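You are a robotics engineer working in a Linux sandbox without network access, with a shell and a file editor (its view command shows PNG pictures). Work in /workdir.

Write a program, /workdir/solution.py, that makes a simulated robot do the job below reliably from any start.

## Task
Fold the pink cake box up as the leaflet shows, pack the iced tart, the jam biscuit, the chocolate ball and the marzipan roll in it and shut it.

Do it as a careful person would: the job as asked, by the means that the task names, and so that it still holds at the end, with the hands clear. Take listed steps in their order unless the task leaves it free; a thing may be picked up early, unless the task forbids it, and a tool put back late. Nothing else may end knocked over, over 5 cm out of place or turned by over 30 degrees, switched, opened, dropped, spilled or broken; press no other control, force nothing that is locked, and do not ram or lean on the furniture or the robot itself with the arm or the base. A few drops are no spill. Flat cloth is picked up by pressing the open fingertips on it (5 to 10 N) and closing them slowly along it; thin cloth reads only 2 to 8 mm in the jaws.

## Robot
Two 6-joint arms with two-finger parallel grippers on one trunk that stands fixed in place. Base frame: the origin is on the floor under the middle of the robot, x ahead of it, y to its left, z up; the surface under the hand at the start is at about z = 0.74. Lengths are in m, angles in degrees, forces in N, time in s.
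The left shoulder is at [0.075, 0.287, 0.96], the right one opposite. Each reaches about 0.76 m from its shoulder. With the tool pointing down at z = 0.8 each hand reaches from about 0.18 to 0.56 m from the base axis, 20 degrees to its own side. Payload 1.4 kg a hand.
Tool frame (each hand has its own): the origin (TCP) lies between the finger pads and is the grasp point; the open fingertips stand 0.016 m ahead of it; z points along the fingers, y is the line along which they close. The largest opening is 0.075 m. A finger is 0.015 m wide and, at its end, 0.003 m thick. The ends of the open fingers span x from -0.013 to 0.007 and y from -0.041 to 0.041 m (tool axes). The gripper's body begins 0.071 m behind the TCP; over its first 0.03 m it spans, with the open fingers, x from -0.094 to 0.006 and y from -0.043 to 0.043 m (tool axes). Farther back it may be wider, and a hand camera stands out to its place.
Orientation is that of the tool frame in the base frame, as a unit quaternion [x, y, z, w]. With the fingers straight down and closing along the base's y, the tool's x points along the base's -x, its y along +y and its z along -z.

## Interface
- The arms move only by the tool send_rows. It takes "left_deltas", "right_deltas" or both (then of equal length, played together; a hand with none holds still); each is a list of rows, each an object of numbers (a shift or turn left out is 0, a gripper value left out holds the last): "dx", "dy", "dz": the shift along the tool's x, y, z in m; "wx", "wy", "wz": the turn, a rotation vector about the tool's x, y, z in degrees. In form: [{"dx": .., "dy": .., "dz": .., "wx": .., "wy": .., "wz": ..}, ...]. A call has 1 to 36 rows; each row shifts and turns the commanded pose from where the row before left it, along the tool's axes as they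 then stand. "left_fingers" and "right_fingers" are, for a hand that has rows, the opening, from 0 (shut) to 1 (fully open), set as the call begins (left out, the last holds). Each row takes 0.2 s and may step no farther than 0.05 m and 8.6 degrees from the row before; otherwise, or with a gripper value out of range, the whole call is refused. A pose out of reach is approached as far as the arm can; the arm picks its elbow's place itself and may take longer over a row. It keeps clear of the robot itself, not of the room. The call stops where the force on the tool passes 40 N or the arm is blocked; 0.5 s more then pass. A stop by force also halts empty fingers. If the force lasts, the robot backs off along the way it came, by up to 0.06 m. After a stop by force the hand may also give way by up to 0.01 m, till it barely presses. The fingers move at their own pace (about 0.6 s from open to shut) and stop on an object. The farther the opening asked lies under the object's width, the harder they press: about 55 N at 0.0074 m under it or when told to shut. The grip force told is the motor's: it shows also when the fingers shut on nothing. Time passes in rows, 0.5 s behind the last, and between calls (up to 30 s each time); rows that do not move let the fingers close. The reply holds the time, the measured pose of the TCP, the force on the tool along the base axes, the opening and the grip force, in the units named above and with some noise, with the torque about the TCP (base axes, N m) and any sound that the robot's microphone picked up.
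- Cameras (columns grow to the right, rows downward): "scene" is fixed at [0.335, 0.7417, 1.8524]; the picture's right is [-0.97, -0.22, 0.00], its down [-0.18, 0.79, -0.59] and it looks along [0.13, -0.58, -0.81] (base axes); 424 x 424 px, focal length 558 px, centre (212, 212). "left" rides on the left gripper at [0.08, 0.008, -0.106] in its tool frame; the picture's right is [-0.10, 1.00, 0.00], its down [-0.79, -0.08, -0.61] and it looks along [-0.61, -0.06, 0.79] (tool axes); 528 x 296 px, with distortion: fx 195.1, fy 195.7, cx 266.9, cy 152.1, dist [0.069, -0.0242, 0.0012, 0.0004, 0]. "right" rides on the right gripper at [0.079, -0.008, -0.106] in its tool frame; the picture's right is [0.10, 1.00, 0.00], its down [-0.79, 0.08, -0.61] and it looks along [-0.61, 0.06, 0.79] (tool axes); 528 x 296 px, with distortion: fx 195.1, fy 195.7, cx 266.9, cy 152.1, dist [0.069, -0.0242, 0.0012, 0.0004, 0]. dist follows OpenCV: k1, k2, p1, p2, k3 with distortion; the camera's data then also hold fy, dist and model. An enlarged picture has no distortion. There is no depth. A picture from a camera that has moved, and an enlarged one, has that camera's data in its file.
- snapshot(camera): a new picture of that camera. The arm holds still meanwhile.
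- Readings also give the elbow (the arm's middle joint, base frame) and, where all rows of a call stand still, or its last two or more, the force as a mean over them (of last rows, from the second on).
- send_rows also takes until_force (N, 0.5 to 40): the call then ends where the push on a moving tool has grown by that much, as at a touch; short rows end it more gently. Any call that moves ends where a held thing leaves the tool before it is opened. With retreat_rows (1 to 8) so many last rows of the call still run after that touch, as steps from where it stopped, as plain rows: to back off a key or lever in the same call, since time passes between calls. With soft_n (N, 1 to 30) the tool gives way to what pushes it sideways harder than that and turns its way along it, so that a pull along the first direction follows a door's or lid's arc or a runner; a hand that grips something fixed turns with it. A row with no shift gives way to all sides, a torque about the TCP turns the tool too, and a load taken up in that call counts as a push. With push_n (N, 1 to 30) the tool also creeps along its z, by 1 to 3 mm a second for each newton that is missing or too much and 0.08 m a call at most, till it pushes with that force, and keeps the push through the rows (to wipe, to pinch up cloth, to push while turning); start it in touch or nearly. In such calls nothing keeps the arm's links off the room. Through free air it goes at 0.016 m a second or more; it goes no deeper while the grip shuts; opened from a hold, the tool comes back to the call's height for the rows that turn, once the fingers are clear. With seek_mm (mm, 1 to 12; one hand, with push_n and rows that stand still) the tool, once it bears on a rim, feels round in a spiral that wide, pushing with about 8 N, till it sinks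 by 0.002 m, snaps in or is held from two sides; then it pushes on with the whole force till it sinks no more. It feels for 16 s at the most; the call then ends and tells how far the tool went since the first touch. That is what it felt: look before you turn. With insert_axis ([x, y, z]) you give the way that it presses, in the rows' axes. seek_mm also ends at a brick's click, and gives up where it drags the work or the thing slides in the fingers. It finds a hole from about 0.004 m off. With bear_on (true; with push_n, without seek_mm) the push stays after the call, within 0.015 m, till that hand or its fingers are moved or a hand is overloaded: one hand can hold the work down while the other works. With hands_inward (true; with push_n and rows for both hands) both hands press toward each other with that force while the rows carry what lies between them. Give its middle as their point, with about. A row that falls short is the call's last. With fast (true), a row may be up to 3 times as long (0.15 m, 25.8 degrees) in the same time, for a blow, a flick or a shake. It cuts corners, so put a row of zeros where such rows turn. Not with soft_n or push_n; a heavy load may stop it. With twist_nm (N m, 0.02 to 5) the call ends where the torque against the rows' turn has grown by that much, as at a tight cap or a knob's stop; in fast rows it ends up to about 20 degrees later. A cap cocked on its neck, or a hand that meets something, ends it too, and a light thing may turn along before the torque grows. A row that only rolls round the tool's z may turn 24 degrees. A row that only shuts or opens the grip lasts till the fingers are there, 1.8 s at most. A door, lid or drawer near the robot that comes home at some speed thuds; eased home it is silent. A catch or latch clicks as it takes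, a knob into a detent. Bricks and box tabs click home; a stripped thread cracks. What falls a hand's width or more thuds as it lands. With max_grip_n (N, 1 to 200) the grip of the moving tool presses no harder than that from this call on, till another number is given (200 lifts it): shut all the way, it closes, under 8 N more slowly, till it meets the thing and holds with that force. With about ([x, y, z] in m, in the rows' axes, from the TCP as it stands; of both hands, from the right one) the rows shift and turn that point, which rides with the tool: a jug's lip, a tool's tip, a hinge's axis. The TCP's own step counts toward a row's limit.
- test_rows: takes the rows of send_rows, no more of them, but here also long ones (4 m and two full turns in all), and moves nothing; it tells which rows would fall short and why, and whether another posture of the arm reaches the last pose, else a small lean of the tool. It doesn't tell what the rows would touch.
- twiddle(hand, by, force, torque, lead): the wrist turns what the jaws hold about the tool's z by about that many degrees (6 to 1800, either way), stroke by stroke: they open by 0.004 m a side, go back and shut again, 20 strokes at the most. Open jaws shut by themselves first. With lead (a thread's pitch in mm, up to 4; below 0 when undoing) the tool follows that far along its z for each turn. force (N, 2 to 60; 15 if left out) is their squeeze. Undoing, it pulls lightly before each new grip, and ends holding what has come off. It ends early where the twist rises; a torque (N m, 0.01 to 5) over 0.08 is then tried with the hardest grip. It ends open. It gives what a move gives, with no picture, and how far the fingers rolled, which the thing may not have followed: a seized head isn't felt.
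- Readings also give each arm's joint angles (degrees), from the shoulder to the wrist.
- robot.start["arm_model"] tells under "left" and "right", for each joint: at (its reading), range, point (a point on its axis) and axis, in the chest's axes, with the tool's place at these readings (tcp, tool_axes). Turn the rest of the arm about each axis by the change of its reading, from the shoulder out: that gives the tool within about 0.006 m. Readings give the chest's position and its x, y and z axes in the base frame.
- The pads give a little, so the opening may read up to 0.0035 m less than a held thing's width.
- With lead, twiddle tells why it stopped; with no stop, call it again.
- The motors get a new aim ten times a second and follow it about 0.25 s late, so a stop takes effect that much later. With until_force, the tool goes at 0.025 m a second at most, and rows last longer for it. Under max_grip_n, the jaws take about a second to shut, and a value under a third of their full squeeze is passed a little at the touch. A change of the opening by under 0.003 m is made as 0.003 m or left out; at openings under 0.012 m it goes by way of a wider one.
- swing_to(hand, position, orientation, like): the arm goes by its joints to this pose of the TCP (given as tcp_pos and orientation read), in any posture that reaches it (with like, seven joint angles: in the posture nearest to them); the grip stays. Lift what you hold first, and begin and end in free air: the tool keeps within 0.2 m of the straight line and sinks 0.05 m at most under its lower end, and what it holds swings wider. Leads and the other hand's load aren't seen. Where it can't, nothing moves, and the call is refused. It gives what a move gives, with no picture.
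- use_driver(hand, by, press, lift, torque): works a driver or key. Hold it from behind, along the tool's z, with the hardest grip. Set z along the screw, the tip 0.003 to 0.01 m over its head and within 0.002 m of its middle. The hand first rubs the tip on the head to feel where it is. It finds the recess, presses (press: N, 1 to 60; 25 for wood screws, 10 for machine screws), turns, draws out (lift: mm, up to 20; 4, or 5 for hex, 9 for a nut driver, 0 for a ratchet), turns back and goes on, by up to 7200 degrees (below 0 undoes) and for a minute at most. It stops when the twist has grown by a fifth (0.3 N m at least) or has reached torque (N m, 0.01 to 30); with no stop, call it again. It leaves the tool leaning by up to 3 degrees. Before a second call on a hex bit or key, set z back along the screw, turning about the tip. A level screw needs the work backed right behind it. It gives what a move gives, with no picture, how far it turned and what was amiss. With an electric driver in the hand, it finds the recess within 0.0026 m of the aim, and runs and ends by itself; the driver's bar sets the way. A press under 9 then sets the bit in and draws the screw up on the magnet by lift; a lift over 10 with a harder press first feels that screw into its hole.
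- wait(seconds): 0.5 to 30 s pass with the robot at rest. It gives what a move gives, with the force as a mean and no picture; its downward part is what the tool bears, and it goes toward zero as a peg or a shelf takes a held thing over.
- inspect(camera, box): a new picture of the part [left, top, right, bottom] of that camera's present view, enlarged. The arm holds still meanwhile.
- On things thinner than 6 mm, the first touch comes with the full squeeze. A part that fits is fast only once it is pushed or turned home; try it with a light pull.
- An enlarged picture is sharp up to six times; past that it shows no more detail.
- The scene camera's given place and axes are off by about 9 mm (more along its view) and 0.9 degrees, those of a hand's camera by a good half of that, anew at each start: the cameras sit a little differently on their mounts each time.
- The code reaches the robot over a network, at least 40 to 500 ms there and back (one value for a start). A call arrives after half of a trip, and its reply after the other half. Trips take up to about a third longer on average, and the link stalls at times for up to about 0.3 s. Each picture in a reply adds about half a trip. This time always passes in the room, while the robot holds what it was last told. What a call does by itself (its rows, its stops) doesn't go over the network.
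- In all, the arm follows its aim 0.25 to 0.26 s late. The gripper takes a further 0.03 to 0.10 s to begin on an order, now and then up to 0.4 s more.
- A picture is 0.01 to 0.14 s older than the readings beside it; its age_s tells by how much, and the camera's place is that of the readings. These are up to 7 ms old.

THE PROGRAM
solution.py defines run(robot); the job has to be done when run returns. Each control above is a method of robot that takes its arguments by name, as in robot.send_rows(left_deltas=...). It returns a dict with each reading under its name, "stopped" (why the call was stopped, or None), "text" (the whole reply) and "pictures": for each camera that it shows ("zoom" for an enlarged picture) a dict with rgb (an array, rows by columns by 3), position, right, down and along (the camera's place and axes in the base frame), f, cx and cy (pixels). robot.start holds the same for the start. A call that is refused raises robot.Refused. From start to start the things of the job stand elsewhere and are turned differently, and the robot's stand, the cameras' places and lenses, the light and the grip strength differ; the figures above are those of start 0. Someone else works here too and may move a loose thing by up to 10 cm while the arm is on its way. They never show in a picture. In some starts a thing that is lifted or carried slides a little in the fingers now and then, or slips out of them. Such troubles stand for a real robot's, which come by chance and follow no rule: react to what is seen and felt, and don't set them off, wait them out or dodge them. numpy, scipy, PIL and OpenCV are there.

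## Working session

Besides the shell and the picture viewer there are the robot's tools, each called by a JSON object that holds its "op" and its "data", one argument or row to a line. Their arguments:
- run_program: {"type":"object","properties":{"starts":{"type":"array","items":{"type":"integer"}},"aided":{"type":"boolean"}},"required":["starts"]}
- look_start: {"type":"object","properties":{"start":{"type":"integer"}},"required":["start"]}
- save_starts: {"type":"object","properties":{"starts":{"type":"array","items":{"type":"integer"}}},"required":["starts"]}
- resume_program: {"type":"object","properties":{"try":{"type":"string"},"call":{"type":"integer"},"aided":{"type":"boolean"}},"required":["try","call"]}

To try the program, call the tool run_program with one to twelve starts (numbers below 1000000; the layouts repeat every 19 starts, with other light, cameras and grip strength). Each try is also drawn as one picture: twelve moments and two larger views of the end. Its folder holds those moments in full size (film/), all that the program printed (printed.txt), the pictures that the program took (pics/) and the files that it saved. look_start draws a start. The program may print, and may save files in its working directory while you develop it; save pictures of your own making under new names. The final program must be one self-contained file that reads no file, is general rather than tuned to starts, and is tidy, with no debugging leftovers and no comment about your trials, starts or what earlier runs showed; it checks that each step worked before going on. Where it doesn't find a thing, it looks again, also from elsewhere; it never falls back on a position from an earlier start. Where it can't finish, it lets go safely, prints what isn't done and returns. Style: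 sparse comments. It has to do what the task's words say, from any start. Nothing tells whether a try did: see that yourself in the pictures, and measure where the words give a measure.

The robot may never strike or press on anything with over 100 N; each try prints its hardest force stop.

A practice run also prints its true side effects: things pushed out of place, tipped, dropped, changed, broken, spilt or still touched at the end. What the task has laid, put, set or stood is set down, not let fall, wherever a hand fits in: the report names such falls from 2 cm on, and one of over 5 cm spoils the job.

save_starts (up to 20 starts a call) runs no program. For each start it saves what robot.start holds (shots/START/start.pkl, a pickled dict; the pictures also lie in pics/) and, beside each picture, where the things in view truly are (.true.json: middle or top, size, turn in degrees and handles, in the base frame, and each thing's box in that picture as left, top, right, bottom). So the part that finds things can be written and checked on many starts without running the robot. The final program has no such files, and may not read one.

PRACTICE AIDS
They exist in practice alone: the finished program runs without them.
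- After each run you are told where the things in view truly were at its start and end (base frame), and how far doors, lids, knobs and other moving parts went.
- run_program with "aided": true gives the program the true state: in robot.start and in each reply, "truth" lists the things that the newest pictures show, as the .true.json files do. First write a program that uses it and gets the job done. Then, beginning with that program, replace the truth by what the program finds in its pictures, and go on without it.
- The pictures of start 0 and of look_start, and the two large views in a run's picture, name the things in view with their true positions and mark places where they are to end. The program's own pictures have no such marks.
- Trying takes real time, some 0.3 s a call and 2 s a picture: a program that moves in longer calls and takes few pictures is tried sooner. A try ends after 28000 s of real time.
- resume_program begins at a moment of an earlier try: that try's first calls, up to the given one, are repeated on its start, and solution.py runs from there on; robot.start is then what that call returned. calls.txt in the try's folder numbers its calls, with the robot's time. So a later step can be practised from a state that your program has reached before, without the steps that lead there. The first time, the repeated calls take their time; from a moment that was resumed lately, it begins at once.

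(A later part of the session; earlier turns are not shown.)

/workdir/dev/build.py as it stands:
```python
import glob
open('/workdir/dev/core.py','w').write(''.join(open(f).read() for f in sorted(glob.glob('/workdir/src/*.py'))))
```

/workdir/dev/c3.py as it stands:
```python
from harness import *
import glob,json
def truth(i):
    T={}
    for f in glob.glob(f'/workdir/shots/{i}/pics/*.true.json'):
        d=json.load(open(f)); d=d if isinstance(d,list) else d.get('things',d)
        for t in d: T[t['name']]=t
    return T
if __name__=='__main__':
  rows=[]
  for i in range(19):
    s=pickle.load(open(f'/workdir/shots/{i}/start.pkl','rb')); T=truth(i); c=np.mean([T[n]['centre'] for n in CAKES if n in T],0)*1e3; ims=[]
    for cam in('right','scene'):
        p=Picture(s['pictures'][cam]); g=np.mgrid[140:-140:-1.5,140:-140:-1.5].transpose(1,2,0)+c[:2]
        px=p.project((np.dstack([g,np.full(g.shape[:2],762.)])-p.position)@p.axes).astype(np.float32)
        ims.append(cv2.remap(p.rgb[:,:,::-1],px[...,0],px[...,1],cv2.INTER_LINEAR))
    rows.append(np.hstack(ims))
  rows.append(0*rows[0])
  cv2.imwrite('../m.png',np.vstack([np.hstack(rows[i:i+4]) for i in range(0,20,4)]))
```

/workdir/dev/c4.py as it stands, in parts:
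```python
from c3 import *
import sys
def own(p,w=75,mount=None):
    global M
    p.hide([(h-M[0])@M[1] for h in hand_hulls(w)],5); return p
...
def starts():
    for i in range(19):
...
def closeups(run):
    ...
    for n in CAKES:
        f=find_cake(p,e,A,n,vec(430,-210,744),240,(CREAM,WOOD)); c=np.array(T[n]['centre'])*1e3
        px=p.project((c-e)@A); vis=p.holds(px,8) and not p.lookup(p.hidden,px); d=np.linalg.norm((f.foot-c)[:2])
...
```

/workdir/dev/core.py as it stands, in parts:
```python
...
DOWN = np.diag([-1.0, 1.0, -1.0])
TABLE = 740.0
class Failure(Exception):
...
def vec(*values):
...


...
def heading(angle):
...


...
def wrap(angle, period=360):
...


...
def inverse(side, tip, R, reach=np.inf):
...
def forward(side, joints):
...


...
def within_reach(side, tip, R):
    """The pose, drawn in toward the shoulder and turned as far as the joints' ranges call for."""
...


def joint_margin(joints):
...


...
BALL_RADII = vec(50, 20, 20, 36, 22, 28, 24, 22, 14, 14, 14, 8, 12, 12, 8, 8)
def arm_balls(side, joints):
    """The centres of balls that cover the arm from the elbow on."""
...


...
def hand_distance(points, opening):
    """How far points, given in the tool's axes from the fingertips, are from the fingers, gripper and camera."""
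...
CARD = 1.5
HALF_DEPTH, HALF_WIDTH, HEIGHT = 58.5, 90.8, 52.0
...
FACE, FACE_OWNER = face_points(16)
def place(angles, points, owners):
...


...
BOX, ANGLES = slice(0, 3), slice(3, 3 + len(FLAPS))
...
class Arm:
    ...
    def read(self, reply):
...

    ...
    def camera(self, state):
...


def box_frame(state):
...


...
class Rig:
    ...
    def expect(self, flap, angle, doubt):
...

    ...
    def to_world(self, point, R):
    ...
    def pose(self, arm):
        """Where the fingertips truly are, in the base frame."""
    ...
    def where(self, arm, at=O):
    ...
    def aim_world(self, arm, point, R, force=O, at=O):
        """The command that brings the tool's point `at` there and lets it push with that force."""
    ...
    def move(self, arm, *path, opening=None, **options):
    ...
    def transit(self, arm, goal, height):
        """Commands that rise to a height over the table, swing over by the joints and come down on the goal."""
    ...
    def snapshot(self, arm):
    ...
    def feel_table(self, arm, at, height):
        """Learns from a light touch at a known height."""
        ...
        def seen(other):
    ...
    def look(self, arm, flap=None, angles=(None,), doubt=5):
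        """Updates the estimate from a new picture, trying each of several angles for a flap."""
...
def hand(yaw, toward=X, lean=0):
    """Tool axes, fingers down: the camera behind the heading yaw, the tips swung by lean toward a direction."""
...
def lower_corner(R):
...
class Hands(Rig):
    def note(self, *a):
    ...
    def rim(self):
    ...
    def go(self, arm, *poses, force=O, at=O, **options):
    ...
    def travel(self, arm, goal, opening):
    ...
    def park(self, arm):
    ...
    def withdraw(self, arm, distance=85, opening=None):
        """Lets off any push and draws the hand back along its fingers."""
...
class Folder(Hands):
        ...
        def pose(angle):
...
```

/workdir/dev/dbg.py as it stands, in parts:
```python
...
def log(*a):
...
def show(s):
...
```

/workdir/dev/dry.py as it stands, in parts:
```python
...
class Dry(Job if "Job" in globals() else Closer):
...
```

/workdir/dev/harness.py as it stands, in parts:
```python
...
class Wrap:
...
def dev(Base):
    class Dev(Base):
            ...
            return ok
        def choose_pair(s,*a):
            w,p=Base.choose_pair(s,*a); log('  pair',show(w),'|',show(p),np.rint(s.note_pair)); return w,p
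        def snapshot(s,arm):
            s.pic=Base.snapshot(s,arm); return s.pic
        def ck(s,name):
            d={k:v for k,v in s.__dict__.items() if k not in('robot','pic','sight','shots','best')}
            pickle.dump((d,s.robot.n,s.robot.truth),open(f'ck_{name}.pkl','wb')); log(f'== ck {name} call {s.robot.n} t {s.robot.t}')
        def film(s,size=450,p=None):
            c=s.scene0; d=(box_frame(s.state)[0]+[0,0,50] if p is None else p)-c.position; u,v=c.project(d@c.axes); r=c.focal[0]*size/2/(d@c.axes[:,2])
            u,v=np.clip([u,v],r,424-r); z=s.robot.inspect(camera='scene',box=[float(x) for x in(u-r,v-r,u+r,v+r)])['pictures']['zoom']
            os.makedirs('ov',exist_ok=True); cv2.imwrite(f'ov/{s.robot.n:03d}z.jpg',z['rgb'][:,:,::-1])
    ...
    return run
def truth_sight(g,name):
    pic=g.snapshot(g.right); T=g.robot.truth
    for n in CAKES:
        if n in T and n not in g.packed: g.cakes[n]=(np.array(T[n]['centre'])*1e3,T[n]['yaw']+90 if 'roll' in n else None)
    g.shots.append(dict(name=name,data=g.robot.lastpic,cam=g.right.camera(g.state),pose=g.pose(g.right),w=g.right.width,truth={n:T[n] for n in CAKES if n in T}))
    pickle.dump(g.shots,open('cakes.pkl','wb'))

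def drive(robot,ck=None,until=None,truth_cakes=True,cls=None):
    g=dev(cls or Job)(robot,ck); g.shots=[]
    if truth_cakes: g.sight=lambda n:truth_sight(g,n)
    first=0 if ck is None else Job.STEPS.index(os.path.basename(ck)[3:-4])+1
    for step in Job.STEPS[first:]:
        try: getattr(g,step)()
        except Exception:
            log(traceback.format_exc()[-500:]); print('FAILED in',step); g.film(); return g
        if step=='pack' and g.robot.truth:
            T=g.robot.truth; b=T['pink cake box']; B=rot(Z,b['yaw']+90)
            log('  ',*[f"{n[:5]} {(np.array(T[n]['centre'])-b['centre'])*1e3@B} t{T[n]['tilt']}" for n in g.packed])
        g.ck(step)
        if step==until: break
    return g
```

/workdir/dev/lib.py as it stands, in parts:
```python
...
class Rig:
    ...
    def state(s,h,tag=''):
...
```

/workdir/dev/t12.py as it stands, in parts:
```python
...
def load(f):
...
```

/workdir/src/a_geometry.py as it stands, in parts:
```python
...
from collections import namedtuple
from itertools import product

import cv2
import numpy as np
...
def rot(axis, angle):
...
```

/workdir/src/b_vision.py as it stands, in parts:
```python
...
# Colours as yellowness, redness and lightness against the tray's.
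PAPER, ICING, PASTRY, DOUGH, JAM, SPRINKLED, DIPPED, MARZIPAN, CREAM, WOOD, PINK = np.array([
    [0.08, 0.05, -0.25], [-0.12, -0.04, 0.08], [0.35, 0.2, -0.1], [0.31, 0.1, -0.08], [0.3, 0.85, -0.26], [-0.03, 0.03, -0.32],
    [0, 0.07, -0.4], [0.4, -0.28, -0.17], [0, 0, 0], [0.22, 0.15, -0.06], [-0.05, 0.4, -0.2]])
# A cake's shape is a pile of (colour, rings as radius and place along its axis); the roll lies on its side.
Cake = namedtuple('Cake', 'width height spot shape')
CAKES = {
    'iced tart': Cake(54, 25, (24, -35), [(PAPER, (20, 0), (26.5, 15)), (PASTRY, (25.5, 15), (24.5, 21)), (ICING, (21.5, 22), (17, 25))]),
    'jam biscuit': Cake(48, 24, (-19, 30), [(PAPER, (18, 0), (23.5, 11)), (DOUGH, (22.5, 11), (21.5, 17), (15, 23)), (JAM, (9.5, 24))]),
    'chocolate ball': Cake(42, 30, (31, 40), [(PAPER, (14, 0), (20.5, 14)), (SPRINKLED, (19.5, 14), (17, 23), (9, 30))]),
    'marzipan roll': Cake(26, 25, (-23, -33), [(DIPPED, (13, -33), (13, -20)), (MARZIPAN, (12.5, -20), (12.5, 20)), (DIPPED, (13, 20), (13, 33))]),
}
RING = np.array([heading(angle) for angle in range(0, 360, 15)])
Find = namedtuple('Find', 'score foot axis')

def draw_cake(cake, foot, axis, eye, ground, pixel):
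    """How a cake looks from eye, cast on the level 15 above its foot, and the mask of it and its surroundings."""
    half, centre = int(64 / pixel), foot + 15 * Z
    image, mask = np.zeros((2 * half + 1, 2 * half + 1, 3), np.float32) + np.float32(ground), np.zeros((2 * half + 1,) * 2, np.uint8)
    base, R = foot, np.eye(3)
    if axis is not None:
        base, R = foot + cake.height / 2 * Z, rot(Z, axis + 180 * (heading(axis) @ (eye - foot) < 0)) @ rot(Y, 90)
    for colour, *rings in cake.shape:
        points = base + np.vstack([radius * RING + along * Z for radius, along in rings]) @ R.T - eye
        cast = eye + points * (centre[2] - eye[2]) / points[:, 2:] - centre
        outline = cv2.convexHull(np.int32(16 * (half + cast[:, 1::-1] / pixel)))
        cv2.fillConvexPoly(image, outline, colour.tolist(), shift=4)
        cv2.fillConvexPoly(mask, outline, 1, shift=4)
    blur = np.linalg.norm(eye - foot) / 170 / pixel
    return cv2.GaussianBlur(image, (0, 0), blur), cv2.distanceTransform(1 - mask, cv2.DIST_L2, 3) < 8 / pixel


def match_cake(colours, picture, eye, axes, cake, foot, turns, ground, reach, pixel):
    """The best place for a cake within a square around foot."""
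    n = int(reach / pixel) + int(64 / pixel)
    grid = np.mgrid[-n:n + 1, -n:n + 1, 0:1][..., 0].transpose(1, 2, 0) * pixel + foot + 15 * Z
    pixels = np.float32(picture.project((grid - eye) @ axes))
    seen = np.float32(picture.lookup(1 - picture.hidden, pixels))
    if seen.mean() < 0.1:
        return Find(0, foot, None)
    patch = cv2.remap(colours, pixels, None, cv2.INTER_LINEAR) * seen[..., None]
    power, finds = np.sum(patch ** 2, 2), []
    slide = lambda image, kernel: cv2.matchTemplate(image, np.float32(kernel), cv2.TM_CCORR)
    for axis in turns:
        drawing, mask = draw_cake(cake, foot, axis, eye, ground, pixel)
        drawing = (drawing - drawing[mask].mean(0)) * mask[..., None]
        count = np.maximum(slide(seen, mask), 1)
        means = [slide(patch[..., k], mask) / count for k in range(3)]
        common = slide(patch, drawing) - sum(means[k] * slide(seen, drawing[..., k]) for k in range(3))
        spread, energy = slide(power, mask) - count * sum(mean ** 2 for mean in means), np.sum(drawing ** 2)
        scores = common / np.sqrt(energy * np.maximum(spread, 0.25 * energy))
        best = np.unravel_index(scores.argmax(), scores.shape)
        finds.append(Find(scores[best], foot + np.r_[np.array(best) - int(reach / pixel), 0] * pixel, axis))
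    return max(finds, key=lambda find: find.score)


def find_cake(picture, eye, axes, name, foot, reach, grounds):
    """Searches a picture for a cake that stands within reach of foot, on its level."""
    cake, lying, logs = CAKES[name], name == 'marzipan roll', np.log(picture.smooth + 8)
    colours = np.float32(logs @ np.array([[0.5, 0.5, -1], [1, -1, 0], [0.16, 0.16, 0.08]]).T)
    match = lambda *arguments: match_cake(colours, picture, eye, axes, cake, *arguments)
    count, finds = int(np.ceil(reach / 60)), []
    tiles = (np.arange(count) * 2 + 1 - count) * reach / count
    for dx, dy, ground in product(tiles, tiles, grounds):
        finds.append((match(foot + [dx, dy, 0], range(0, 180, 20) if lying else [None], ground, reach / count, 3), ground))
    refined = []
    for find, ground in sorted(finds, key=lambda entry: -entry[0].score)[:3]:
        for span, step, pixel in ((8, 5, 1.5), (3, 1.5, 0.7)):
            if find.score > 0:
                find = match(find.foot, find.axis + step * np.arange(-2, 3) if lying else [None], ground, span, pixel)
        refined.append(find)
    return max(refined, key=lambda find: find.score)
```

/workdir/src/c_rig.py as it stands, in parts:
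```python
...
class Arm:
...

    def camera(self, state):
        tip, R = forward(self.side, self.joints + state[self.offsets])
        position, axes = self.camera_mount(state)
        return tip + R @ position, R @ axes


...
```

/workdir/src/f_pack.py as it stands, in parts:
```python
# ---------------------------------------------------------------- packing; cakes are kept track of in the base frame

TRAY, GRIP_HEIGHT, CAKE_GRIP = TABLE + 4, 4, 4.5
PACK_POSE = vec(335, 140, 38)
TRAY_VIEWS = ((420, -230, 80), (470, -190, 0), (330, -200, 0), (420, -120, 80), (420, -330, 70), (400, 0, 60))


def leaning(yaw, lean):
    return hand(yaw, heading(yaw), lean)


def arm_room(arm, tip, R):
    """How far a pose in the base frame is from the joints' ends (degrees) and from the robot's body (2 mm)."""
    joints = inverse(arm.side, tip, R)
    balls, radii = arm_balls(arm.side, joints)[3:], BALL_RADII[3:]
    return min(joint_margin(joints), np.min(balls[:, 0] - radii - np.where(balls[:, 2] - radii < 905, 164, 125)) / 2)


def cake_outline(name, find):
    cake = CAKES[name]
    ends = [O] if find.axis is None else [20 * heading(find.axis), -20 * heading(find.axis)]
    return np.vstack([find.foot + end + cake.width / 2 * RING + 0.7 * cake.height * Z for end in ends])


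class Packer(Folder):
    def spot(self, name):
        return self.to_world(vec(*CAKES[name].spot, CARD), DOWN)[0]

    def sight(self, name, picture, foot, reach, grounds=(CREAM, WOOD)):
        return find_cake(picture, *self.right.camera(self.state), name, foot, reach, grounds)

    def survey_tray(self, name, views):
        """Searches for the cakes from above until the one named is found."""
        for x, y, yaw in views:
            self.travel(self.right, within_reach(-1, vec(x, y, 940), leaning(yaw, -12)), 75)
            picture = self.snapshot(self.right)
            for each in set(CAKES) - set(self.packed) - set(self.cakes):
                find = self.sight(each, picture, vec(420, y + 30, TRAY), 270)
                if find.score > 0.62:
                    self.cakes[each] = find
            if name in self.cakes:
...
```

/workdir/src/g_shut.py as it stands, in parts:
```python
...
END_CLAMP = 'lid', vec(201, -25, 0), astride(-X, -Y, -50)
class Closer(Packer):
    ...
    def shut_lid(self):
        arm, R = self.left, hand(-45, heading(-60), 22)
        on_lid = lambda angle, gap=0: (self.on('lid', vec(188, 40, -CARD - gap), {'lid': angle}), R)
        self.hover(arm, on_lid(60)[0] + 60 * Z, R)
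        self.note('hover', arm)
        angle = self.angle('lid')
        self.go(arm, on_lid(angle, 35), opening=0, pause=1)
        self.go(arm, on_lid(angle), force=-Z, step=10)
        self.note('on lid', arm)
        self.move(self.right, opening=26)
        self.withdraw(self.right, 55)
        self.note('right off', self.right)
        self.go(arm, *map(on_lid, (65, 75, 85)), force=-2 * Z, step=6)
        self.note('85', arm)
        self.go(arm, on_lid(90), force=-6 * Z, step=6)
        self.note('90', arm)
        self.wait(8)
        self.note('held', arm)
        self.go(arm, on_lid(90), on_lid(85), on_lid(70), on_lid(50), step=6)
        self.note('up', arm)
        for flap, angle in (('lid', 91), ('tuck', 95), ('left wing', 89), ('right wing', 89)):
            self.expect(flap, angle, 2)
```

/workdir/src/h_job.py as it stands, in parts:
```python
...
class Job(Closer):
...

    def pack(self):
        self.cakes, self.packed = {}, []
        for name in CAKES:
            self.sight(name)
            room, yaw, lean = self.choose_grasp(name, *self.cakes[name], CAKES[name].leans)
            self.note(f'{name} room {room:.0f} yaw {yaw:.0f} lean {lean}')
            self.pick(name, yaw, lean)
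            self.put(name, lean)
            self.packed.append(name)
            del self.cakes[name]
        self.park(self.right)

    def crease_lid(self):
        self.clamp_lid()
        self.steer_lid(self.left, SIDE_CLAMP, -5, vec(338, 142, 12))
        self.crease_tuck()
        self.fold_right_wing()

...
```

```bash
cd /workdir; python3 - <<'E'
s=open('src/b_vision.py').read()
s=s.replace("""PAPER, ICING, PASTRY, DOUGH, JAM, SPRINKLED, DIPPED, MARZIPAN, CREAM, WOOD, PINK = np.array([
    [0.08, 0.05, -0.25], [-0.12, -0.04, 0.08], [0.35, 0.2, -0.1], [0.31, 0.1, -0.08], [0.3, 0.85, -0.26], [-0.03, 0.03, -0.32],
    [0, 0.07, -0.4], [0.4, -0.28, -0.17], [0, 0, 0], [0.22, 0.15, -0.06], [-0.05, 0.4, -0.2]])
""","""PAPER, ICING, PASTRY, DOUGH, JAM, SPRINKLED, DIPPED, MARZIPAN = np.array([
    [0.08, 0.05, -0.25], [-0.12, -0.04, 0.08], [0.35, 0.2, -0.1], [0.31, 0.1, -0.08],
    [0.3, 0.85, -0.26], [-0.03, 0.03, -0.32], [0, 0.07, -0.4], [0.4, -0.28, -0.17]])
Ground = namedtuple('Ground', 'colour level')
ON_TRAY, ON_TABLE, IN_BOX = Ground(O, TABLE + 4), Ground(vec(0.22, 0.15, -0.06), TABLE), Ground(vec(-0.05, 0.4, -0.2), TABLE + CARD)
""")
s=s.replace("(24, -35), [(PAPER","(26, -35), [(PAPER").replace("(-23, -33), [(DIP","(-25, -33), [(DIP")
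s=s.replace("""    blur = np.linalg.norm(eye - foot) / 170 / pixel
    return cv2.GaussianBlur(image, (0, 0), blur)""","""    blur = np.hypot(np.linalg.norm(eye - foot) / 170, 1.5) / pixel
    return cv2.GaussianBlur(image, (0, 0), blur)""")
s=s.replace("patch = cv2.remap(colours, pixels, None, cv2.INTER_LINEAR) * seen[..., None]","patch = cv2.GaussianBlur(cv2.remap(colours, pixels, None, cv2.INTER_LINEAR), (0, 0), 1.5 / pixel) * seen[..., None]")
old=s[s.index("def find_cake("):]
s=s.replace(old,'''def find_cake(picture, eye, axes, name, around, reach, grounds):
    """Searches a picture for a cake that stands within reach of a place."""
    cake, lying, logs = CAKES[name], name == 'marzipan roll', np.log(picture.smooth + 8)
    colours = np.float32(logs @ np.array([[0.5, 0.5, -1], [1, -1, 0], [0.16, 0.16, 0.08]]).T)
    match = lambda *arguments: match_cake(colours, picture, eye, axes, cake, *arguments)
    count, finds = int(np.ceil(reach / 60)), []
    tiles = (np.arange(count) * 2 + 1 - count) * reach / count
    for x, y, (colour, level) in product(around[0] + tiles, around[1] + tiles, grounds):
        finds.append((match(vec(x, y, level), range(0, 180, 20) if lying else [None], colour, reach / count, 3), colour))
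    refined = []
    for find, colour in sorted(finds, key=lambda entry: -entry[0].score)[:3]:
        for span, step, pixel in ((8, 5, 1.5), (3, 1.5, 0.7)):
            if find.score > 0:
                find = match(find.foot, find.axis + step * np.arange(-2, 3) if lying else [None], colour, span, pixel)
        refined.append(find)
    return max(refined, key=lambda find: find.score)
''')
open('src/b_vision.py','w').write(s)
open('src/f_pack.py','w').write('''# ---------------------------------------------------------------- packing; cakes are kept track of in the base frame

GRIP_HEIGHT, CAKE_GRIP = 4, 4.5
PACK_POSE = vec(335, 140, 38)
TRAY_VIEWS = ((420, -230, 80), (470, -190, 0), (330, -200, 0), (420, -120, 80), (420, -330, 70), (400, 20, 60))
Plan = namedtuple('Plan', 'room lean take give goal')


def leaning(yaw, lean):
    return hand(yaw, heading(yaw), lean)


def arm_room(arm, tip, R):
    """How far a pose in the base frame is from the joints' ends (degrees) and from the robot's body (2 mm)."""
    joints = inverse(arm.side, tip, R)
    balls, radii = arm_balls(arm.side, joints)[3:], BALL_RADII[3:]
    return min(joint_margin(joints), np.min(balls[:, 0] - radii - np.where(balls[:, 2] - radii < 905, 164, 125)) / 2)


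def cake_outline(name, find):
    cake = CAKES[name]
    ends = [O] if find.axis is None else [20 * heading(find.axis), -20 * heading(find.axis)]
    return np.vstack([find.foot + end + cake.width / 2 * RING + 0.7 * cake.height * Z for end in ends])


class Packer(Folder):
    def spot(self, name):
        return self.to_world(vec(*CAKES[name].spot, CARD), DOWN)[0]

    def inside_box(self, point):
        o, B = box_frame(self.state)
        return np.all(np.abs((point - o) @ B)[:2] < (HALF_DEPTH, HALF_WIDTH))

    def sight(self, name, picture, around, reach):
        """The best match for a cake near a place; the box's floor counts only where the box is."""
        search = lambda *where: find_cake(picture, *self.right.camera(self.state), name, *where)
        finds = [Find(0, around, None)]
        if not self.inside_box(around):
            finds += [find for find in [search(around, reach, (ON_TRAY, ON_TABLE))] if not self.inside_box(find.foot)]
        if np.linalg.norm(around[:2] - self.state[:2]) < reach + HALF_WIDTH:
            finds += [find for find in [search(*((around, reach) if reach < 100 else (self.state, 90)), [IN_BOX])]
                      if self.inside_box(find.foot)]
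        others = [find.foot for other, find in self.cakes.items() if other != name] + [O]
        return max(finds, key=lambda find: find.score * (cdist([find.foot], others).min() > 15))

    def survey_cakes(self, name):
        """Searches for the cakes from above until the one named is found."""
        for _ in TRAY_VIEWS:
            x, y, yaw = TRAY_VIEWS[self.surveys % len(TRAY_VIEWS)]
            self.surveys += 1
            self.travel(self.right, within_reach(-1, vec(x, y, 940), leaning(yaw, -12)), 75)
            picture = self.snapshot(self.right)
            for each in CAKES:
                if each not in self.cakes and (find := self.sight(each, picture, vec(420, y + 30, TABLE), 270)).score > 0.64:
                    self.cakes[each] = find
                    self.places.append(find.foot)
            if name in self.cakes:
                return
        raise Failure(f'the {name} is not to be found')

    def plan(self, name, goals, headings):
        """The lean, the goal and the headings at both ends that leave the right hand most room."""
        cake, find, (o, B) = CAKES[name], self.cakes[name], box_frame(self.state)
        card = o + np.r_[self.rim(), place(self.state[ANGLES], FACE, FACE_OWNER)[0]] @ B.T
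        things = np.vstack([card[card[:, 2] > TABLE + 4]] + [cake_outline(*item) for item in self.cakes.items() if item[0] != name])

        def room(foot, yaw, lean, opening):
            R, tip = leaning(yaw, lean), foot + GRIP_HEIGHT * Z
            least = min(arm_room(self.right, tip, R), arm_room(self.right, tip + 70 * Z, R),
                        *[2 * hand_distance((things - tip - rise * Z) @ R, opening).min() + 12 for rise in (0, 30)])
            return min(least, 12) + least / 20

        plans = []
        for lean in range(-20, 45, 4):
            yaws = range(-120, 131, 10) if find.axis is None else (find.axis, find.axis + 180)
            here, take = max((room(find.foot, yaw, lean, min(75, cake.width + 26)), yaw) for yaw in yaws)
            for goal in goals:
                there, give = max((room(goal, yaw, lean, cake.width + 4), yaw) for yaw in headings)
                plans.append(Plan(min(here, there) - abs(lean - 22) / 10, lean, take, give, goal))
        return max(plans, key=lambda plan: plan.room)

    def next_move(self, name):
        """Plans a cake's way into the box, or else to a handier place on the tray."""
        turns = np.arange(-30, 61, 10) if self.cakes[name].axis is None else 90
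        plans = [self.plan(name, [self.spot(name)], np.atleast_1d(self.state[2] + turns))]
        if plans[0].room < 1:
            taken = [find.foot for find in self.cakes.values()]
            free = [goal for goal in self.places + [np.mean(self.places, 0)] if cdist([goal], taken).min() > 60]
            plans += [self.plan(name, free, range(-90, 91, 30))] if free else []
        return max(plans, key=lambda plan: plan.room)

    def recheck(self, name, reach):
        """Looks at a cake again; tells whether it still stands about where it was thought to."""
        before = self.cakes.pop(name)
        picture = self.snapshot(self.right)
        find = self.sight(name, picture, before.foot, reach)
        if find.score < 0.6:
            find = self.sight(name, picture, before.foot, 120)
        self.note(f'saw {find.score:.2f} {(find.foot - before.foot)} {find.axis}')
        if find.score > 0.52:
            self.cakes[name] = find
        return find.score > 0.52 and np.linalg.norm(find.foot - before.foot) < reach

    def holding(self, name):
        return 0.65 * CAKES[name].width < self.right.width < CAKES[name].width + 2

    def pick(self, name, plan):
        """Takes a cake up by its sides; returns the tool's point at its foot, or None."""
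        arm, cake = self.right, CAKES[name]
        corner = lower_corner(leaning(0, plan.lean))

        def aim(height, force=O):
            _, foot, axis = self.cakes[name]
            yaw = plan.take if axis is None else plan.take + wrap(axis - plan.take, 180)
            return self.aim_world(arm, foot + (height * Z) + 5 * heading(yaw) * corner[0] / -5, leaning(yaw, plan.lean), force, corner)

        self.travel(arm, aim(80), 75)
        if not self.recheck(name, 40):
            return None
        self.move(arm, aim(45), step=15)
        if not self.recheck(name, 15):
            return None
        self.move(arm, aim(45), aim(8), step=10, opening=min(75, cake.width + 26))
        self.move(arm, aim(0, -5 * Z), step=4, pause=1)
        self.feel_table(arm, corner, self.cakes[name].foot[2] - TABLE)
        self.move(arm, aim(GRIP_HEIGHT + 2), pause=1)
        if not self.recheck(name, 12):
            return None
        self.move(arm, aim(GRIP_HEIGHT), pause=1)
        self.move(arm, opening=0, max_grip_n=CAKE_GRIP, pause=6)
        tip, R = self.pose(arm)
        foot = R.T @ (self.cakes[name].foot - tip) * [1, 0, 1]
        self.note(f'grip {foot}', arm)
        if self.holding(name):
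            self.move(arm, aim(30), step=12)
        return foot if self.holding(name) else None

    def put(self, name, plan, foot):
        """Carries a cake over and sets it down; tells whether it stayed in the fingers till then."""
        arm, packing = self.right, self.inside_box(plan.goal)
        R = leaning(plan.give, plan.lean)
        aim = lambda height: self.aim_world(arm, (self.spot(name) if packing else plan.goal) + height * Z, R, at=foot)
        for _ in range(3):
            above = aim(62 if packing else 40)
            self.move(arm, *self.transit(arm, above, 62 if packing else 40), step=25, swing=7)
            if not self.holding(name):
                return False
            if not packing:
                break
            if not self.look(arm):
                raise Failure('the box is lost from sight')
            if np.linalg.norm(aim(62)[0] - above[0]) < 15:
                break
        self.move(arm, aim(62 if packing else 40), aim(30), step=8, pause=1)
        self.snapshot(arm)
        self.move(arm, aim(30), aim(-2), step=6, pause=1)
        self.note('down', arm, foot)
        held = self.holding(name)
        self.move(arm, opening=CAKES[name].width + 4, max_grip_n=200, pause=1)
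        self.move(arm, aim(85), step=12)
        self.move(arm, opening=75)
        self.cakes[name] = Find(1, self.spot(name) if packing else plan.goal, self.cakes[name].axis and plan.give)
        return held

    def pack_cake(self, name):
        for _ in range(7):
            if name not in self.cakes:
                self.survey_cakes(name)
            if np.linalg.norm(self.cakes[name].foot - self.spot(name)) < 15:
                return
            plan = self.next_move(name)
            self.note(f'{name} plan {np.rint(plan[:4])}')
            foot = self.pick(name, plan)
            if foot is not None and self.put(name, plan, foot):
                self.recheck(name, 20)
            elif self.right.width < 74:
                self.move(self.right, opening=min(75, CAKES[name].width + 20), max_grip_n=200)
                self.cakes.pop(name, None)
        raise Failure(f'the {name} does not get into the box')
''')
s=open('src/f_pack.py').read()
s=s.replace("foot + (height * Z) + 5 * heading(yaw) * corner[0] / -5, leaning(yaw, plan.lean), force, corner)","foot + height * Z, leaning(yaw, plan.lean), force, corner)")
open('src/f_pack.py','w').write(s)
E
python3 dev/build.py; cd dev; sed -i 's/(CREAM,WOOD)/(ON_TRAY,ON_TABLE)/' c4.py; python3 c4.py | awk '{printf "%s;",$0} END{print ""}' | tr -s ' ' | sed 's/ [0-9.]*s;/\n/g' | head -19; cat > c6.py <<'E'
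from c4 import *
for run in sys.argv[1:]:
  for k,p,e,A,T,s in closeups(run):
    names=[s['name']] if k%4 in(1,2) else list(CAKES)[:k//4] if k%4==0 else []
    for n in names:
        if n not in T: continue
        c=np.array(T[n]['centre'])*1e3; f=find_cake(p,e,A,n,c,30,[IN_BOX] if k%4==0 else (ON_TRAY,ON_TABLE)); print(k,n[:4],f'{f.score:.2f}',np.rint(f.foot-c*[1,1,0]),end='; ')
  print()
E
python3 c6.py 064_start0
```

```text
 0 | v 0.84 12 | v 0.58 21 | v 0.73 13 | v 0.70 12 0
 1 | - 0.57 156 | v 0.86 21 | v 0.84 35 | v 0.84 28 -1
 2 | v 0.79 13 | v 0.89 11 | - 0.64 95 | v 0.63 27 2
 3 | v 0.69 10 | v 0.95 7 | v 0.87 9 | v 0.92 10 -2
 4 | v 0.69 17 | v 0.85 18 | v 0.53 8 | v 0.75 13 2
 5 | - 0.58 136 | v 0.67 16 | v 0.73 23 | v 0.68 19 1
 6 | v 0.84 6 | v 0.92 7 | v 0.58 9 | - 0.62 2 -3
 7 | v 0.74 8 | v 0.88 8 | - 0.37 94 | - 0.45 407 -36
 8 | v 0.72 9 | v 0.86 10 | v 0.60 12 | v 0.80 8 -1
 9 | - 0.45 473 | v 0.88 19 | - 0.48 433 | v 0.78 34 -4
10 | v 0.70 11 | v 0.85 13 | v 0.73 14 | v 0.74 17 -4
11 | - 0.58 169 | - 0.45 346 | - 0.40 161 | v 0.76 56! 0
12 | - 0.67 9 | v 0.91 14 | v 0.81 7 | v 0.83 21 -1
13 | v 0.90 25 | - 0.41 117 | v 0.78 15 | - 0.41 332 -78
14 | v 0.81 12 | v 0.87 15 | v 0.68 19 | v 0.77 18 -2
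15 | v 0.84 8 | v 0.93 9 | v 0.71 17 | v 0.81 16 -6
16 | v 0.84 12 | v 0.84 16 | v 0.78 28 | v 0.74 18 0
17 | v 0.82 21 | v 0.81 18 | v 0.71 34 | v 0.78 30 -6
18 | - 0.57 62 | v 0.88 34 | - 0.44 391 | v 0.45 141! -54
1 iced 0.86 [ -2.   8. 744.]; 2 iced 0.87 [ -3.   8. 744.]; 4 iced 0.89 [ -4.   9. 742.]; 5 jam  0.77 [ -3.  10. 744.]; 6 jam  0.61 [ -7.  10. 744.]; 8 iced 0.87 [ -3.   9. 742.]; 8 jam  0.70 [ -2.   8. 742.]; 9 choc 0.63 [ -2.   8. 744.]; 10 choc 0.71 [ -5.  11. 744.]; 12 iced 0.80 [ -2.   9. 742.]; 12 jam  0.24 [  0.   9. 742.]; 12 choc 0.46 [ -4.   7. 742.]; 13 marz 0.73 [  1.   5. 740.]; 14 marz 0.69 [ -3.   2. 744.]; 
```

```bash
cd /workdir; python3 - <<'E'
s=open('src/b_vision.py').read()
s=s.replace("""Ground = namedtuple('Ground', 'colour level')
ON_TRAY, ON_TABLE, IN_BOX = Ground(O, TABLE + 4), Ground(vec(0.22, 0.15, -0.06), TABLE), Ground(vec(-0.05, 0.4, -0.2), TABLE + CARD)
""","""TRAY, FLOOR = TABLE + 4, TABLE + CARD
GROUNDS = {TRAY: O, TABLE: vec(0.22, 0.15, -0.06), FLOOR: vec(-0.05, 0.4, -0.2)}
""")
old=s[s.index("def find_cake("):]
s=s.replace(old,'''def find_cake(picture, eye, axes, name, around, reach):
    """Searches a picture for a cake that stands within reach of a place, and on its level."""
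    cake, lying, logs = CAKES[name], name == 'marzipan roll', np.log(picture.smooth + 8)
    colours = np.float32(logs @ np.array([[0.5, 0.5, -1], [1, -1, 0], [0.16, 0.16, 0.08]]).T)
    match = lambda *arguments: match_cake(colours, picture, eye, axes, cake, *arguments)
    count = int(np.ceil(reach / 60))
    tiles = (np.arange(count) * 2 + 1 - count) * reach / count
    finds = [match(around + [dx, dy, 0], range(0, 180, 20) if lying else [None], reach / count, 3) for dx, dy in product(tiles, tiles)]
    finds = sorted(finds)[-3:]
    for span, step, pixel in ((8, 5, 1.5), (3, 1.5, 0.7)):
        finds = [match(foot, axis + step * np.arange(-2, 3) if lying else [None], span, pixel) for score, foot, axis in finds if score > 0]
    return max(finds, key=attrgetter('score'), default=Find(0, around, None))
'''.replace("sorted(finds)","sorted(finds, key=attrgetter('score'))"))
s=s.replace("def draw_cake(cake, foot, axis, eye, ground, pixel):","def draw_cake(cake, foot, axis, eye, pixel):")
s=s.replace("""    image, mask = np.zeros((2 * half + 1, 2 * half + 1, 3), np.float32) + np.float32(ground), np.zeros((2 * half + 1,) * 2, np.uint8)
""","""    mask = np.zeros((2 * half + 1, 2 * half + 1), np.uint8)
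    image = np.float32(mask[..., None] + GROUNDS[foot[2]])
""")
s=s.replace("foot, turns, ground, reach, pixel):","foot, turns, reach, pixel):").replace("draw_cake(cake, foot, axis, eye, ground, pixel)","draw_cake(cake, foot, axis, eye, pixel)")
s=s.replace("key=lambda find: find.score","key=attrgetter('score')")
open('src/b_vision.py','w').write(s)
s=open('src/a_geometry.py').read()
s=s.replace("from itertools import product\n","from itertools import product\nfrom operator import attrgetter\n")
open('src/a_geometry.py','w').write(s)
s=open('src/f_pack.py').read()
old=s[s.index("    def sight("):s.index("    def survey_cakes")]
s=s.replace(old,'''    def sight(self, name, picture, around, reach):
        """The best match for a cake on the tray or the table near a place, or in the box."""
        camera, others = self.right.camera(self.state), [find.foot for find in self.cakes.values()] + [O]
        finds = [Find(0, around, None)]
        for level, centre, span, doubt in ((TRAY, around, reach, 0), (TABLE, around, reach, 0.08), (FLOOR, self.state, 90, 0.08)):
            find = find_cake(picture, *camera, name, vec(*centre[:2], level), span)
            if self.inside_box(find.foot) == (level == FLOOR) and cdist([find.foot], others).min() > 25:
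                finds.append(find._replace(score=find.score - doubt))
        return max(finds, key=attrgetter('score'))

''')
s=s.replace("""        find = self.sight(name, picture, before.foot, reach)
        if find.score < 0.6:
            find = self.sight(name, picture, before.foot, 120)
""","""        find = find_cake(picture, *self.right.camera(self.state), name, before.foot, reach)
        if find.score < 0.6:
            find = max(find, self.sight(name, picture, before.foot, 120), key=attrgetter('score'))
""")
s=s.replace("return self.to_world(vec(*CAKES[name].spot, CARD), DOWN)[0]","return vec(*self.state[:2], FLOOR) + rot(Z, self.state[2]) @ vec(*CAKES[name].spot, 0)")
s=s.replace("key=lambda plan: plan.room","key=attrgetter('room')")
s=s.replace("self.places + [np.mean(self.places, 0)]","self.places + [vec(*np.mean(self.places, 0)[:2], TRAY)]")
s=s.replace("""                    self.places.append(find.foot)
""","""                    self.places += [find.foot] * int(find.foot[2] == TRAY)
""")
open('src/f_pack.py','w').write(s)

s=open('src/h_job.py').read()
old=s[s.index("    def pack(self):"):s.index("    def crease_lid")]
s=s.replace(old,'''    def pack(self):
        self.cakes, self.places, self.surveys = {}, [], 0
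        for name in CAKES:
            self.pack_cake(name)
        self.park(self.right)

''').replace("vec(335, 140, 38)","PACK_POSE")
open('src/h_job.py','w').write(s)

s=open('src/g_shut.py').read()
s=s.replace("""        self.move(self.right, opening=26)
        self.withdraw(self.right, 55)
""","""        self.move(self.right, opening=40)
        self.go(self.right, *[self.held('lid', END_CLAMP[1] + shift, END_CLAMP[2]) for shift in ([14, 0, 8], [32, 0, 11], [52, -8, 9])], step=10)
        self.withdraw(self.right, 40)
""")
open('src/g_shut.py','w').write(s)

s=open('dev/harness.py').read()
s=s.replace("        def choose_pair(s,*a):\n            w,p=Base.choose_pair(s,*a); log('  pair',show(w),'|',show(p),np.rint(s.note_pair)); return w,p\n","")
s=s.replace("""            s.pic=Base.snapshot(s,arm); return s.pic
""","""            s.pic=Base.snapshot(s,arm)
            if arm is s.right and s.step=='pack':
                T=s.robot.truth; s.shots.append(dict(n=s.robot.n,known=dict(s.cakes),state=s.state[:3].copy(),data=s.robot.lastpic,cam=arm.camera(s.state),pose=s.pose(arm),w=arm.width,truth={n:T[n] for n in CAKES if n in s.robot.seen},by=traceback.extract_stack()[-2].name))
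                pickle.dump(s.shots,open('cakes.pkl','wb'))
            return s.pic
        step=None
""")
s=s[:s.index("def truth_sight")]+s[s.index("def drive"):]
s=s.replace("    if truth_cakes: g.sight=lambda n:truth_sight(g,n)\n","").replace("truth_cakes=True,","").replace("        try: getattr(g,step)()","        g.step=step\n        try: getattr(g,step)()").replace("for n in g.packed])","for n in CAKES])")
open('dev/harness.py','w').write(s)
E
python3 dev/build.py; cd dev; python3 - <<'E'
s=open('c4.py').read()
s=s.replace("vec(430,-210,744),240,(ON_TRAY,ON_TABLE))","vec(430,-210,744),240)"); open('c4.py','w').write(s)
E
python3 c4.py | head -2; cat > d13.py <<'E'
from dry import *
from c3 import truth
BX={f'{s} {p}':90 for s in('left','right') for p in('outer','top','inner','front ear','back ear')}
for i in (0,5,6,7,9,16):
    g=Dry(335,140,38,front=88,back=90,lid=-43,lw=42); T=truth(i); o=[]
    for f in BX: g.expect(f,90,1)
    g.cakes={n:Find(1,vec(*T[n]['centre'][:2],0.744)*1e3,T[n]['yaw']+90 if 'roll' in n else None) for n in CAKES}; g.places=[f.foot for f in g.cakes.values()]
    for n in CAKES:
      for k in range(3):
        p=g.next_move(n); o.append(np.rint(p[:4]).astype(int)); g.cakes[n]=Find(1,p.goal,p.give if 'roll' in n else None)
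        if g.inside_box(p.goal): break
        o.append(f'via {p.goal}')
    print(i,*o)
for x,y,yaw in TRAY_VIEWS:
    t,R=within_reach(-1,vec(x,y,940),leaning(yaw,-12)); print(t,np.rint(inverse(-1,t,R)),'cam',t+R@g.right.mount[0])
E
python3 d13.py; cd ..; cat > solution.py <<'E'
import sys; sys.path.insert(0,'/workdir/dev')
from harness import *
@guard
def run(robot):
    drive(robot,'/workdir/runs/064_start0/ck_set_box.pkl')
E
grep "== ck" runs/064_start0/log.txt
```

```text
 0  | v 0.84  12  | v 0.58  21  | v 0.73  13  | v 0.70  12  0 1.5s
 1  | - 0.55 161  | v 0.86  21  | v 0.84  35  | v 0.84  28  -1 1.6s
0 [12 28  0 38] [13 20 10 48] [12 32 70 38] [ 13  20  55 128]
5 [12 28 10 38] [13 20  0 48] [12 32  0 38] [ 12  24 379 128]
6 [12 28 70 38] [13 20 60 48] [12 32 90 38] [ 10  -4  -2 128]
7 [12 28 80 38] [13 20 60 48] [10 28 90 38] [  4  -8   8 128]
9 [  4 -20  50 -30] via [ 266.5 -185.   744. ] [12 28 90 38] [13 20 80 48] [  7 -20  50 -30] via [ 312. -123.  744.] [ 12  32 100  38] [ 13  20  98 128]
16 [12 28 10 38] [13 20 20 48] [12 32 10 38] [ 12  32 371 128]
[ 420. -230.  940.] [ 22.  32.  72.  82. 100. -58.] cam [ 419.5 -282.7 1076.7]
[ 490.9 -185.3  923.8] [13. 52. 39. 86. 87. 12.] cam [ 405.7 -201.4 1041.9]
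[ 330. -200.  940.] [16. 24. 84. 83. 87. 16.] cam [ 278.  -208.6 1076.7]
[454.9 -95.8 932. ] [ 35.  49.  44.  86.  98. -45.] cam [ 435.5 -161.6 1061.5]
[ 420. -330.  940.] [  7.  28.  78.  80. 101. -63.] cam [ 410.3 -381.8 1076.7]
[385.6   5.2 924. ] [ 46.  52.  39.  86.  93. -14.] cam [ 343.3  -68.5 1043.4]
== ck find_blank call 17 t 21.9
== ck fold_front call 86 t 134.6
== ck fold_back call 136 t 227.8
== ck fold_ears call 212 t 371.5
== ck fold_right_side call 270 t 472.8
== ck fold_left_side call 320 t 552.9
== ck set_box call 330 t 568.9
== ck pack call 407 t 684.0
== ck crease_lid call 458 t 757.4
== ck hand_over_lid call 476 t 779.4
```

```bash
cd /workdir; sed -i 's/self.cakes\[name\].axis and plan.give)/None if self.cakes[name].axis is None else plan.give)/' src/f_pack.py; python3 dev/build.py
```

```text
(no output)
```

{"op": "resume_program", "data": {
  "try": "064_start0",
  "call": 330,
  "aided": true
}}

```text
start 0: the program ran to its end; ended at 720 s after 97 calls; force stops 0; side effects: none; picture: runs/065_start0/film.png
truly, at the start (base frame, m): pink cake box middle [0.407, 0.15, 0.741], turned -84.0 degrees; iced tart middle [0.486, -0.153, 0.756], turned -41.0 degrees; pink cake box inside top [0.411, 0.15, 0.742], turned -84.0 degrees; jam biscuit middle [0.558, -0.216, 0.756], turned -41.0 degrees; chocolate ball middle [0.407, -0.244, 0.759], turned -41.0 degrees; marzipan roll middle [0.48, -0.307, 0.756], turned -35.0 degrees; cake sheet middle [0.483, -0.23, 0.744], turned -41.0 degrees; pink cake box front wall middle [0.323, 0.141, 0.741], turned to 0.0 degrees (shut 90.0, open 0.0); pink cake box right front ear middle [0.337, 0.028, 0.741], turned to -0.0 degrees (shut 90.0, open 0.0); pink cake box left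 front ear middle [0.312, 0.254, 0.741], turned to -0.0 degrees (shut 90.0, open 0.0); pink cake box right inner wall middle [0.426, -0.022, 0.741], turned to 0.0 degrees (shut 90.0, open 0.0); pink cake box right outer wall middle [0.42, 0.034, 0.741], turned to -0.0 degrees (shut 90.0, open 0.0); pink cake box right wall top middle [0.423, 0.005, 0.741], turned to 0.0 degrees (shut 90.0, open 0.0); pink cake box left outer wall middle [0.394, 0.266, 0.741], turned to -0.0 degrees (shut 90.0, open 0.0); pink cake box left wall top middle [0.391, 0.294, 0.741], turned to 0.0 degrees (shut 90.0, open 0.0); pink cake box back wall middle [0.491, 0.159, 0.741], turned to -0.0 degrees (shut 90.0, open 0.0)
truly, at the end (base frame, m): pink cake box middle [0.336, 0.134, 0.741], turned -53.0 degrees; iced tart middle [0.377, 0.122, 0.754], turned -2.0 degrees; pink cake box inside top [0.339, 0.136, 0.742], turned -53.0 degrees; jam biscuit middle [0.559, -0.216, 0.756], turned -41.0 degrees; chocolate ball middle [0.408, -0.245, 0.759], turned -41.0 degrees; marzipan roll middle [0.48, -0.307, 0.756], turned -35.0 degrees; cake sheet middle [0.483, -0.23, 0.744], turned -41.0 degrees; pink cake box tuck flap middle [0.46, 0.227, 0.891], turned to 0.4 degrees (shut 90.0, open 0.0); pink cake box left back ear middle [0.309, 0.225, 0.766], turned to 89.5 degrees (shut 90.0, open 0.0); pink cake box left wall top middle [0.283, 0.205, 0.793], turned to 87.0 degrees (shut 90.0, open 0.0); pink cake box lid middle [0.416, 0.194, 0.834], turned to -43.4 degrees (shut 90.0, open 0.0); pink cake box left outer wall middle [0.281, 0.207, 0.767], turned to 89.5 degrees (shut 90.0, open 0.0); pink cake box right outer wall middle [0.39, 0.061, 0.767], turned to 89.5 degrees (shut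 90.0, open 0.0); pink cake box left inner wall middle [0.284, 0.203, 0.768], turned to 92.2 degrees (shut 90.0, open 0.0); pink cake box right front ear middle [0.362, 0.043, 0.766], turned to 89.5 degrees (shut 90.0, open 0.0); pink cake box right wall top middle [0.389, 0.063, 0.793], turned to 88.6 degrees (shut 90.0, open 0.0)
truly, parts that move: pink cake box front wall turns from 90 (shut) to 0 (open) degrees: 0 at the start, 0 to 145.3 on the way, 89.1 at the end; pink cake box right front ear turns from 90 (shut) to 0 (open) degrees: -0 at the start, -9.4 to 146.5 on the way, 89.5 at the end; pink cake box left front ear turns from 90 (shut) to 0 (open) degrees: -0 at the start, -9.4 to 149.6 on the way, 89.5 at the end; pink cake box right inner wall turns from 90 (shut) to 0 (open) degrees: 0 at the start, -0.1 to 108.8 on the way, 90.6 at the end; pink cake box right outer wall turns from 90 (shut) to 0 (open) degrees: -0 at the start, -0 to 90.4 on the way, 89.5 at the end; pink cake box right wall top turns from 90 (shut) to 0 (open) degrees: 0 at the start, -0.1 to 90.1 on the way, 88.6 at the end; pink cake box left outer wall turns from 90 (shut) to 0 (open) degrees: -0 at the start, -0.5 to 89.7 on the way, 89.5 at the end; pink cake box left wall top turns from 90 (shut) to 0 (open) degrees: 0 at the start, 0 to 90.2 on the way, 87 at the end
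FAILED in pack
```

```bash
cd /workdir; d=$(ls runs | tail -1); sed -n '1,/ck pack/p' runs/$d/log.txt | cut -d'|' -f1 | cut -c1-120; sed -n '/ck hand_over/,$p' runs/$d/log.txt | grep -v goal | cut -c1-170
```

```text
332 572s iced tart plan [12. 24.  0. 38.] 
334 581s saw 0.86 [3.8 3.7 0. ] None 
336 582s saw 0.86 [-0.7 -0.7  0. ] None 
338 587s touch -6.3 
340 588s saw 0.87 [6.8 2.2 0. ] None 
343 593s grip [8.3 0.  4.9] r [ -46.3 -325.4   11.9] f [ 0.1  0.1 -0.6] w44 
350 604s down r [ 24.9 -34.    1.9] f [ 0.   0.  -0.5] w44 
354 608s saw 0.89 [-0.7  0.7  0. ] None 
354 608s jam biscuit plan [13. 20. 10. 48.] 
356 613s saw 0.78 [ 3.8 -0.7  0. ] None 
358 615s saw 0.64 [-3.   1.5  0. ] None 
360 620s touch -5.6 
362 621s saw 0.41 [-13.5  -1.5   0. ] None 
364 624s jam biscuit plan [13. 20. 10. 48.] 
366 628s saw 0.81 [ 0. -3.  0.] None 
368 629s saw 0.67 [-2.2  0.7  0. ] None 
370 634s touch -1.9 
372 635s saw 0.39 [-17.3  -1.5   0. ] None 
374 639s jam biscuit plan [13. 20. 10. 48.] 
376 643s saw 0.79 [ 9.  -3.7  0. ] None 
378 644s saw 0.68 [-2.2  0.7  0. ] None 
380 649s touch -0.4 
382 650s saw 0.38 [-18.8  -2.2   0. ] None 
386 658s jam biscuit plan [13. 20. 10. 48.] 
388 663s saw 0.80 [4.5 4.5 0. ] None 
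390 664s saw 0.65 [-1.5  1.5  0. ] None 
392 669s touch -0.1 
394 670s saw 0.40 [-18.8  -3.8   0. ] None 
398 678s jam biscuit plan [13. 20. 10. 48.] 
400 682s saw 0.80 [3. 0. 0.] None 
402 684s saw 0.68 [-0.7  0.8  0. ] None 
404 688s touch -0.2 
406 689s saw 0.38 [-21.   -4.5   0. ] None 
408 693s jam biscuit plan [13. 20. 10. 48.] 
410 696s saw 0.81 [ 0.  -2.2  0. ] None 
412 698s saw 0.68 [-2.2  2.2  0. ] None 
414 702s touch 0.6 
416 704s saw 0.38 [-20.3  -2.3   0. ] None 
418 708s jam biscuit plan [13. 20. 10. 48.] 
420 712s saw 0.78 [ 9.7 -4.5  0. ] None 
422 713s saw 0.70 [-1.5  1.5  0. ] None 
424 718s touch -0.3 
426 719s saw 0.38 [-20.3  -2.2   0. ] None 
Traceback (most recent call last):
  File "/workdir/dev/harness.py", line 91, in drive
    try: getattr(g,step)()
         ~~~~~~~~~~~~~~~^^
  File "/workdir/dev/core.py", line 1625, in pack
    self.pack_cake(name)
    ~~~~~~~~~~~~~~^^^^^^
  File "/workdir/dev/core.py", line 1402, in pack_cake
    raise Failure(f'the {name} does not get into the box')
core.Failure: the jam biscuit does not get into the box
```

```bash
cd /workdir; python3 - <<'E'
s=open('src/c_rig.py').read()
s=s.replace("""    def camera(self, state):
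        tip, R = forward(self.side, self.joints + state[self.offsets])""","""    def camera(self, state, joints=None):
        tip, R = forward(self.side, (self.joints if joints is None else joints) + state[self.offsets])""")
open('src/c_rig.py','w').write(s)
s=open('src/f_pack.py').read()
old=s[s.index("        self.move(arm, aim(45), step=15)"):s.index("        self.move(arm, opening=0, max_grip_n=CAKE_GRIP")]
s=s.replace(old,'''        self.move(arm, aim(52), step=15)
        if not self.recheck(name, 15):
            return None
        (eye, axes), find = arm.camera(self.state), self.cakes[name]
        ray = axes.T @ (find.foot + 15 * Z - eye)
        self.move(arm, aim(52), aim(8), step=10, opening=min(75, cake.width + 26))
        self.move(arm, aim(0, -6 * Z), step=4, pause=1)
        self.feel_table(arm, corner, find.foot[2] - TABLE)
        eye, axes = arm.camera(self.state, arm.looked_from)
        middle = eye + axes @ ray * (find.foot[2] + 15 - eye[2]) / (axes[2] @ ray)
        self.cakes[name] = find._replace(foot=vec(*middle[:2], find.foot[2]))
        self.move(arm, aim(GRIP_HEIGHT), step=5, pause=1)
''')
open('src/f_pack.py','w').write(s)
E
python3 dev/build.py; cd dev; cat > c7.py <<'E'
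from harness import *
import sys
S=pickle.load(open(f'/workdir/runs/{sys.argv[1]}/cakes.pkl','rb')); ns=list(map(int,sys.argv[2:]))
ims=[s['data']['rgb'][:,:,::-1] for s in S if s['n'] in ns]; ims+=[0*ims[0]]*(-len(ims)%3)
cv2.imwrite('../m.png',np.vstack([np.hstack(ims[i:i+3]) for i in range(0,len(ims),3)]))
E
python3 c7.py 065_start0 332 358 362
```

```text
(no output)
```

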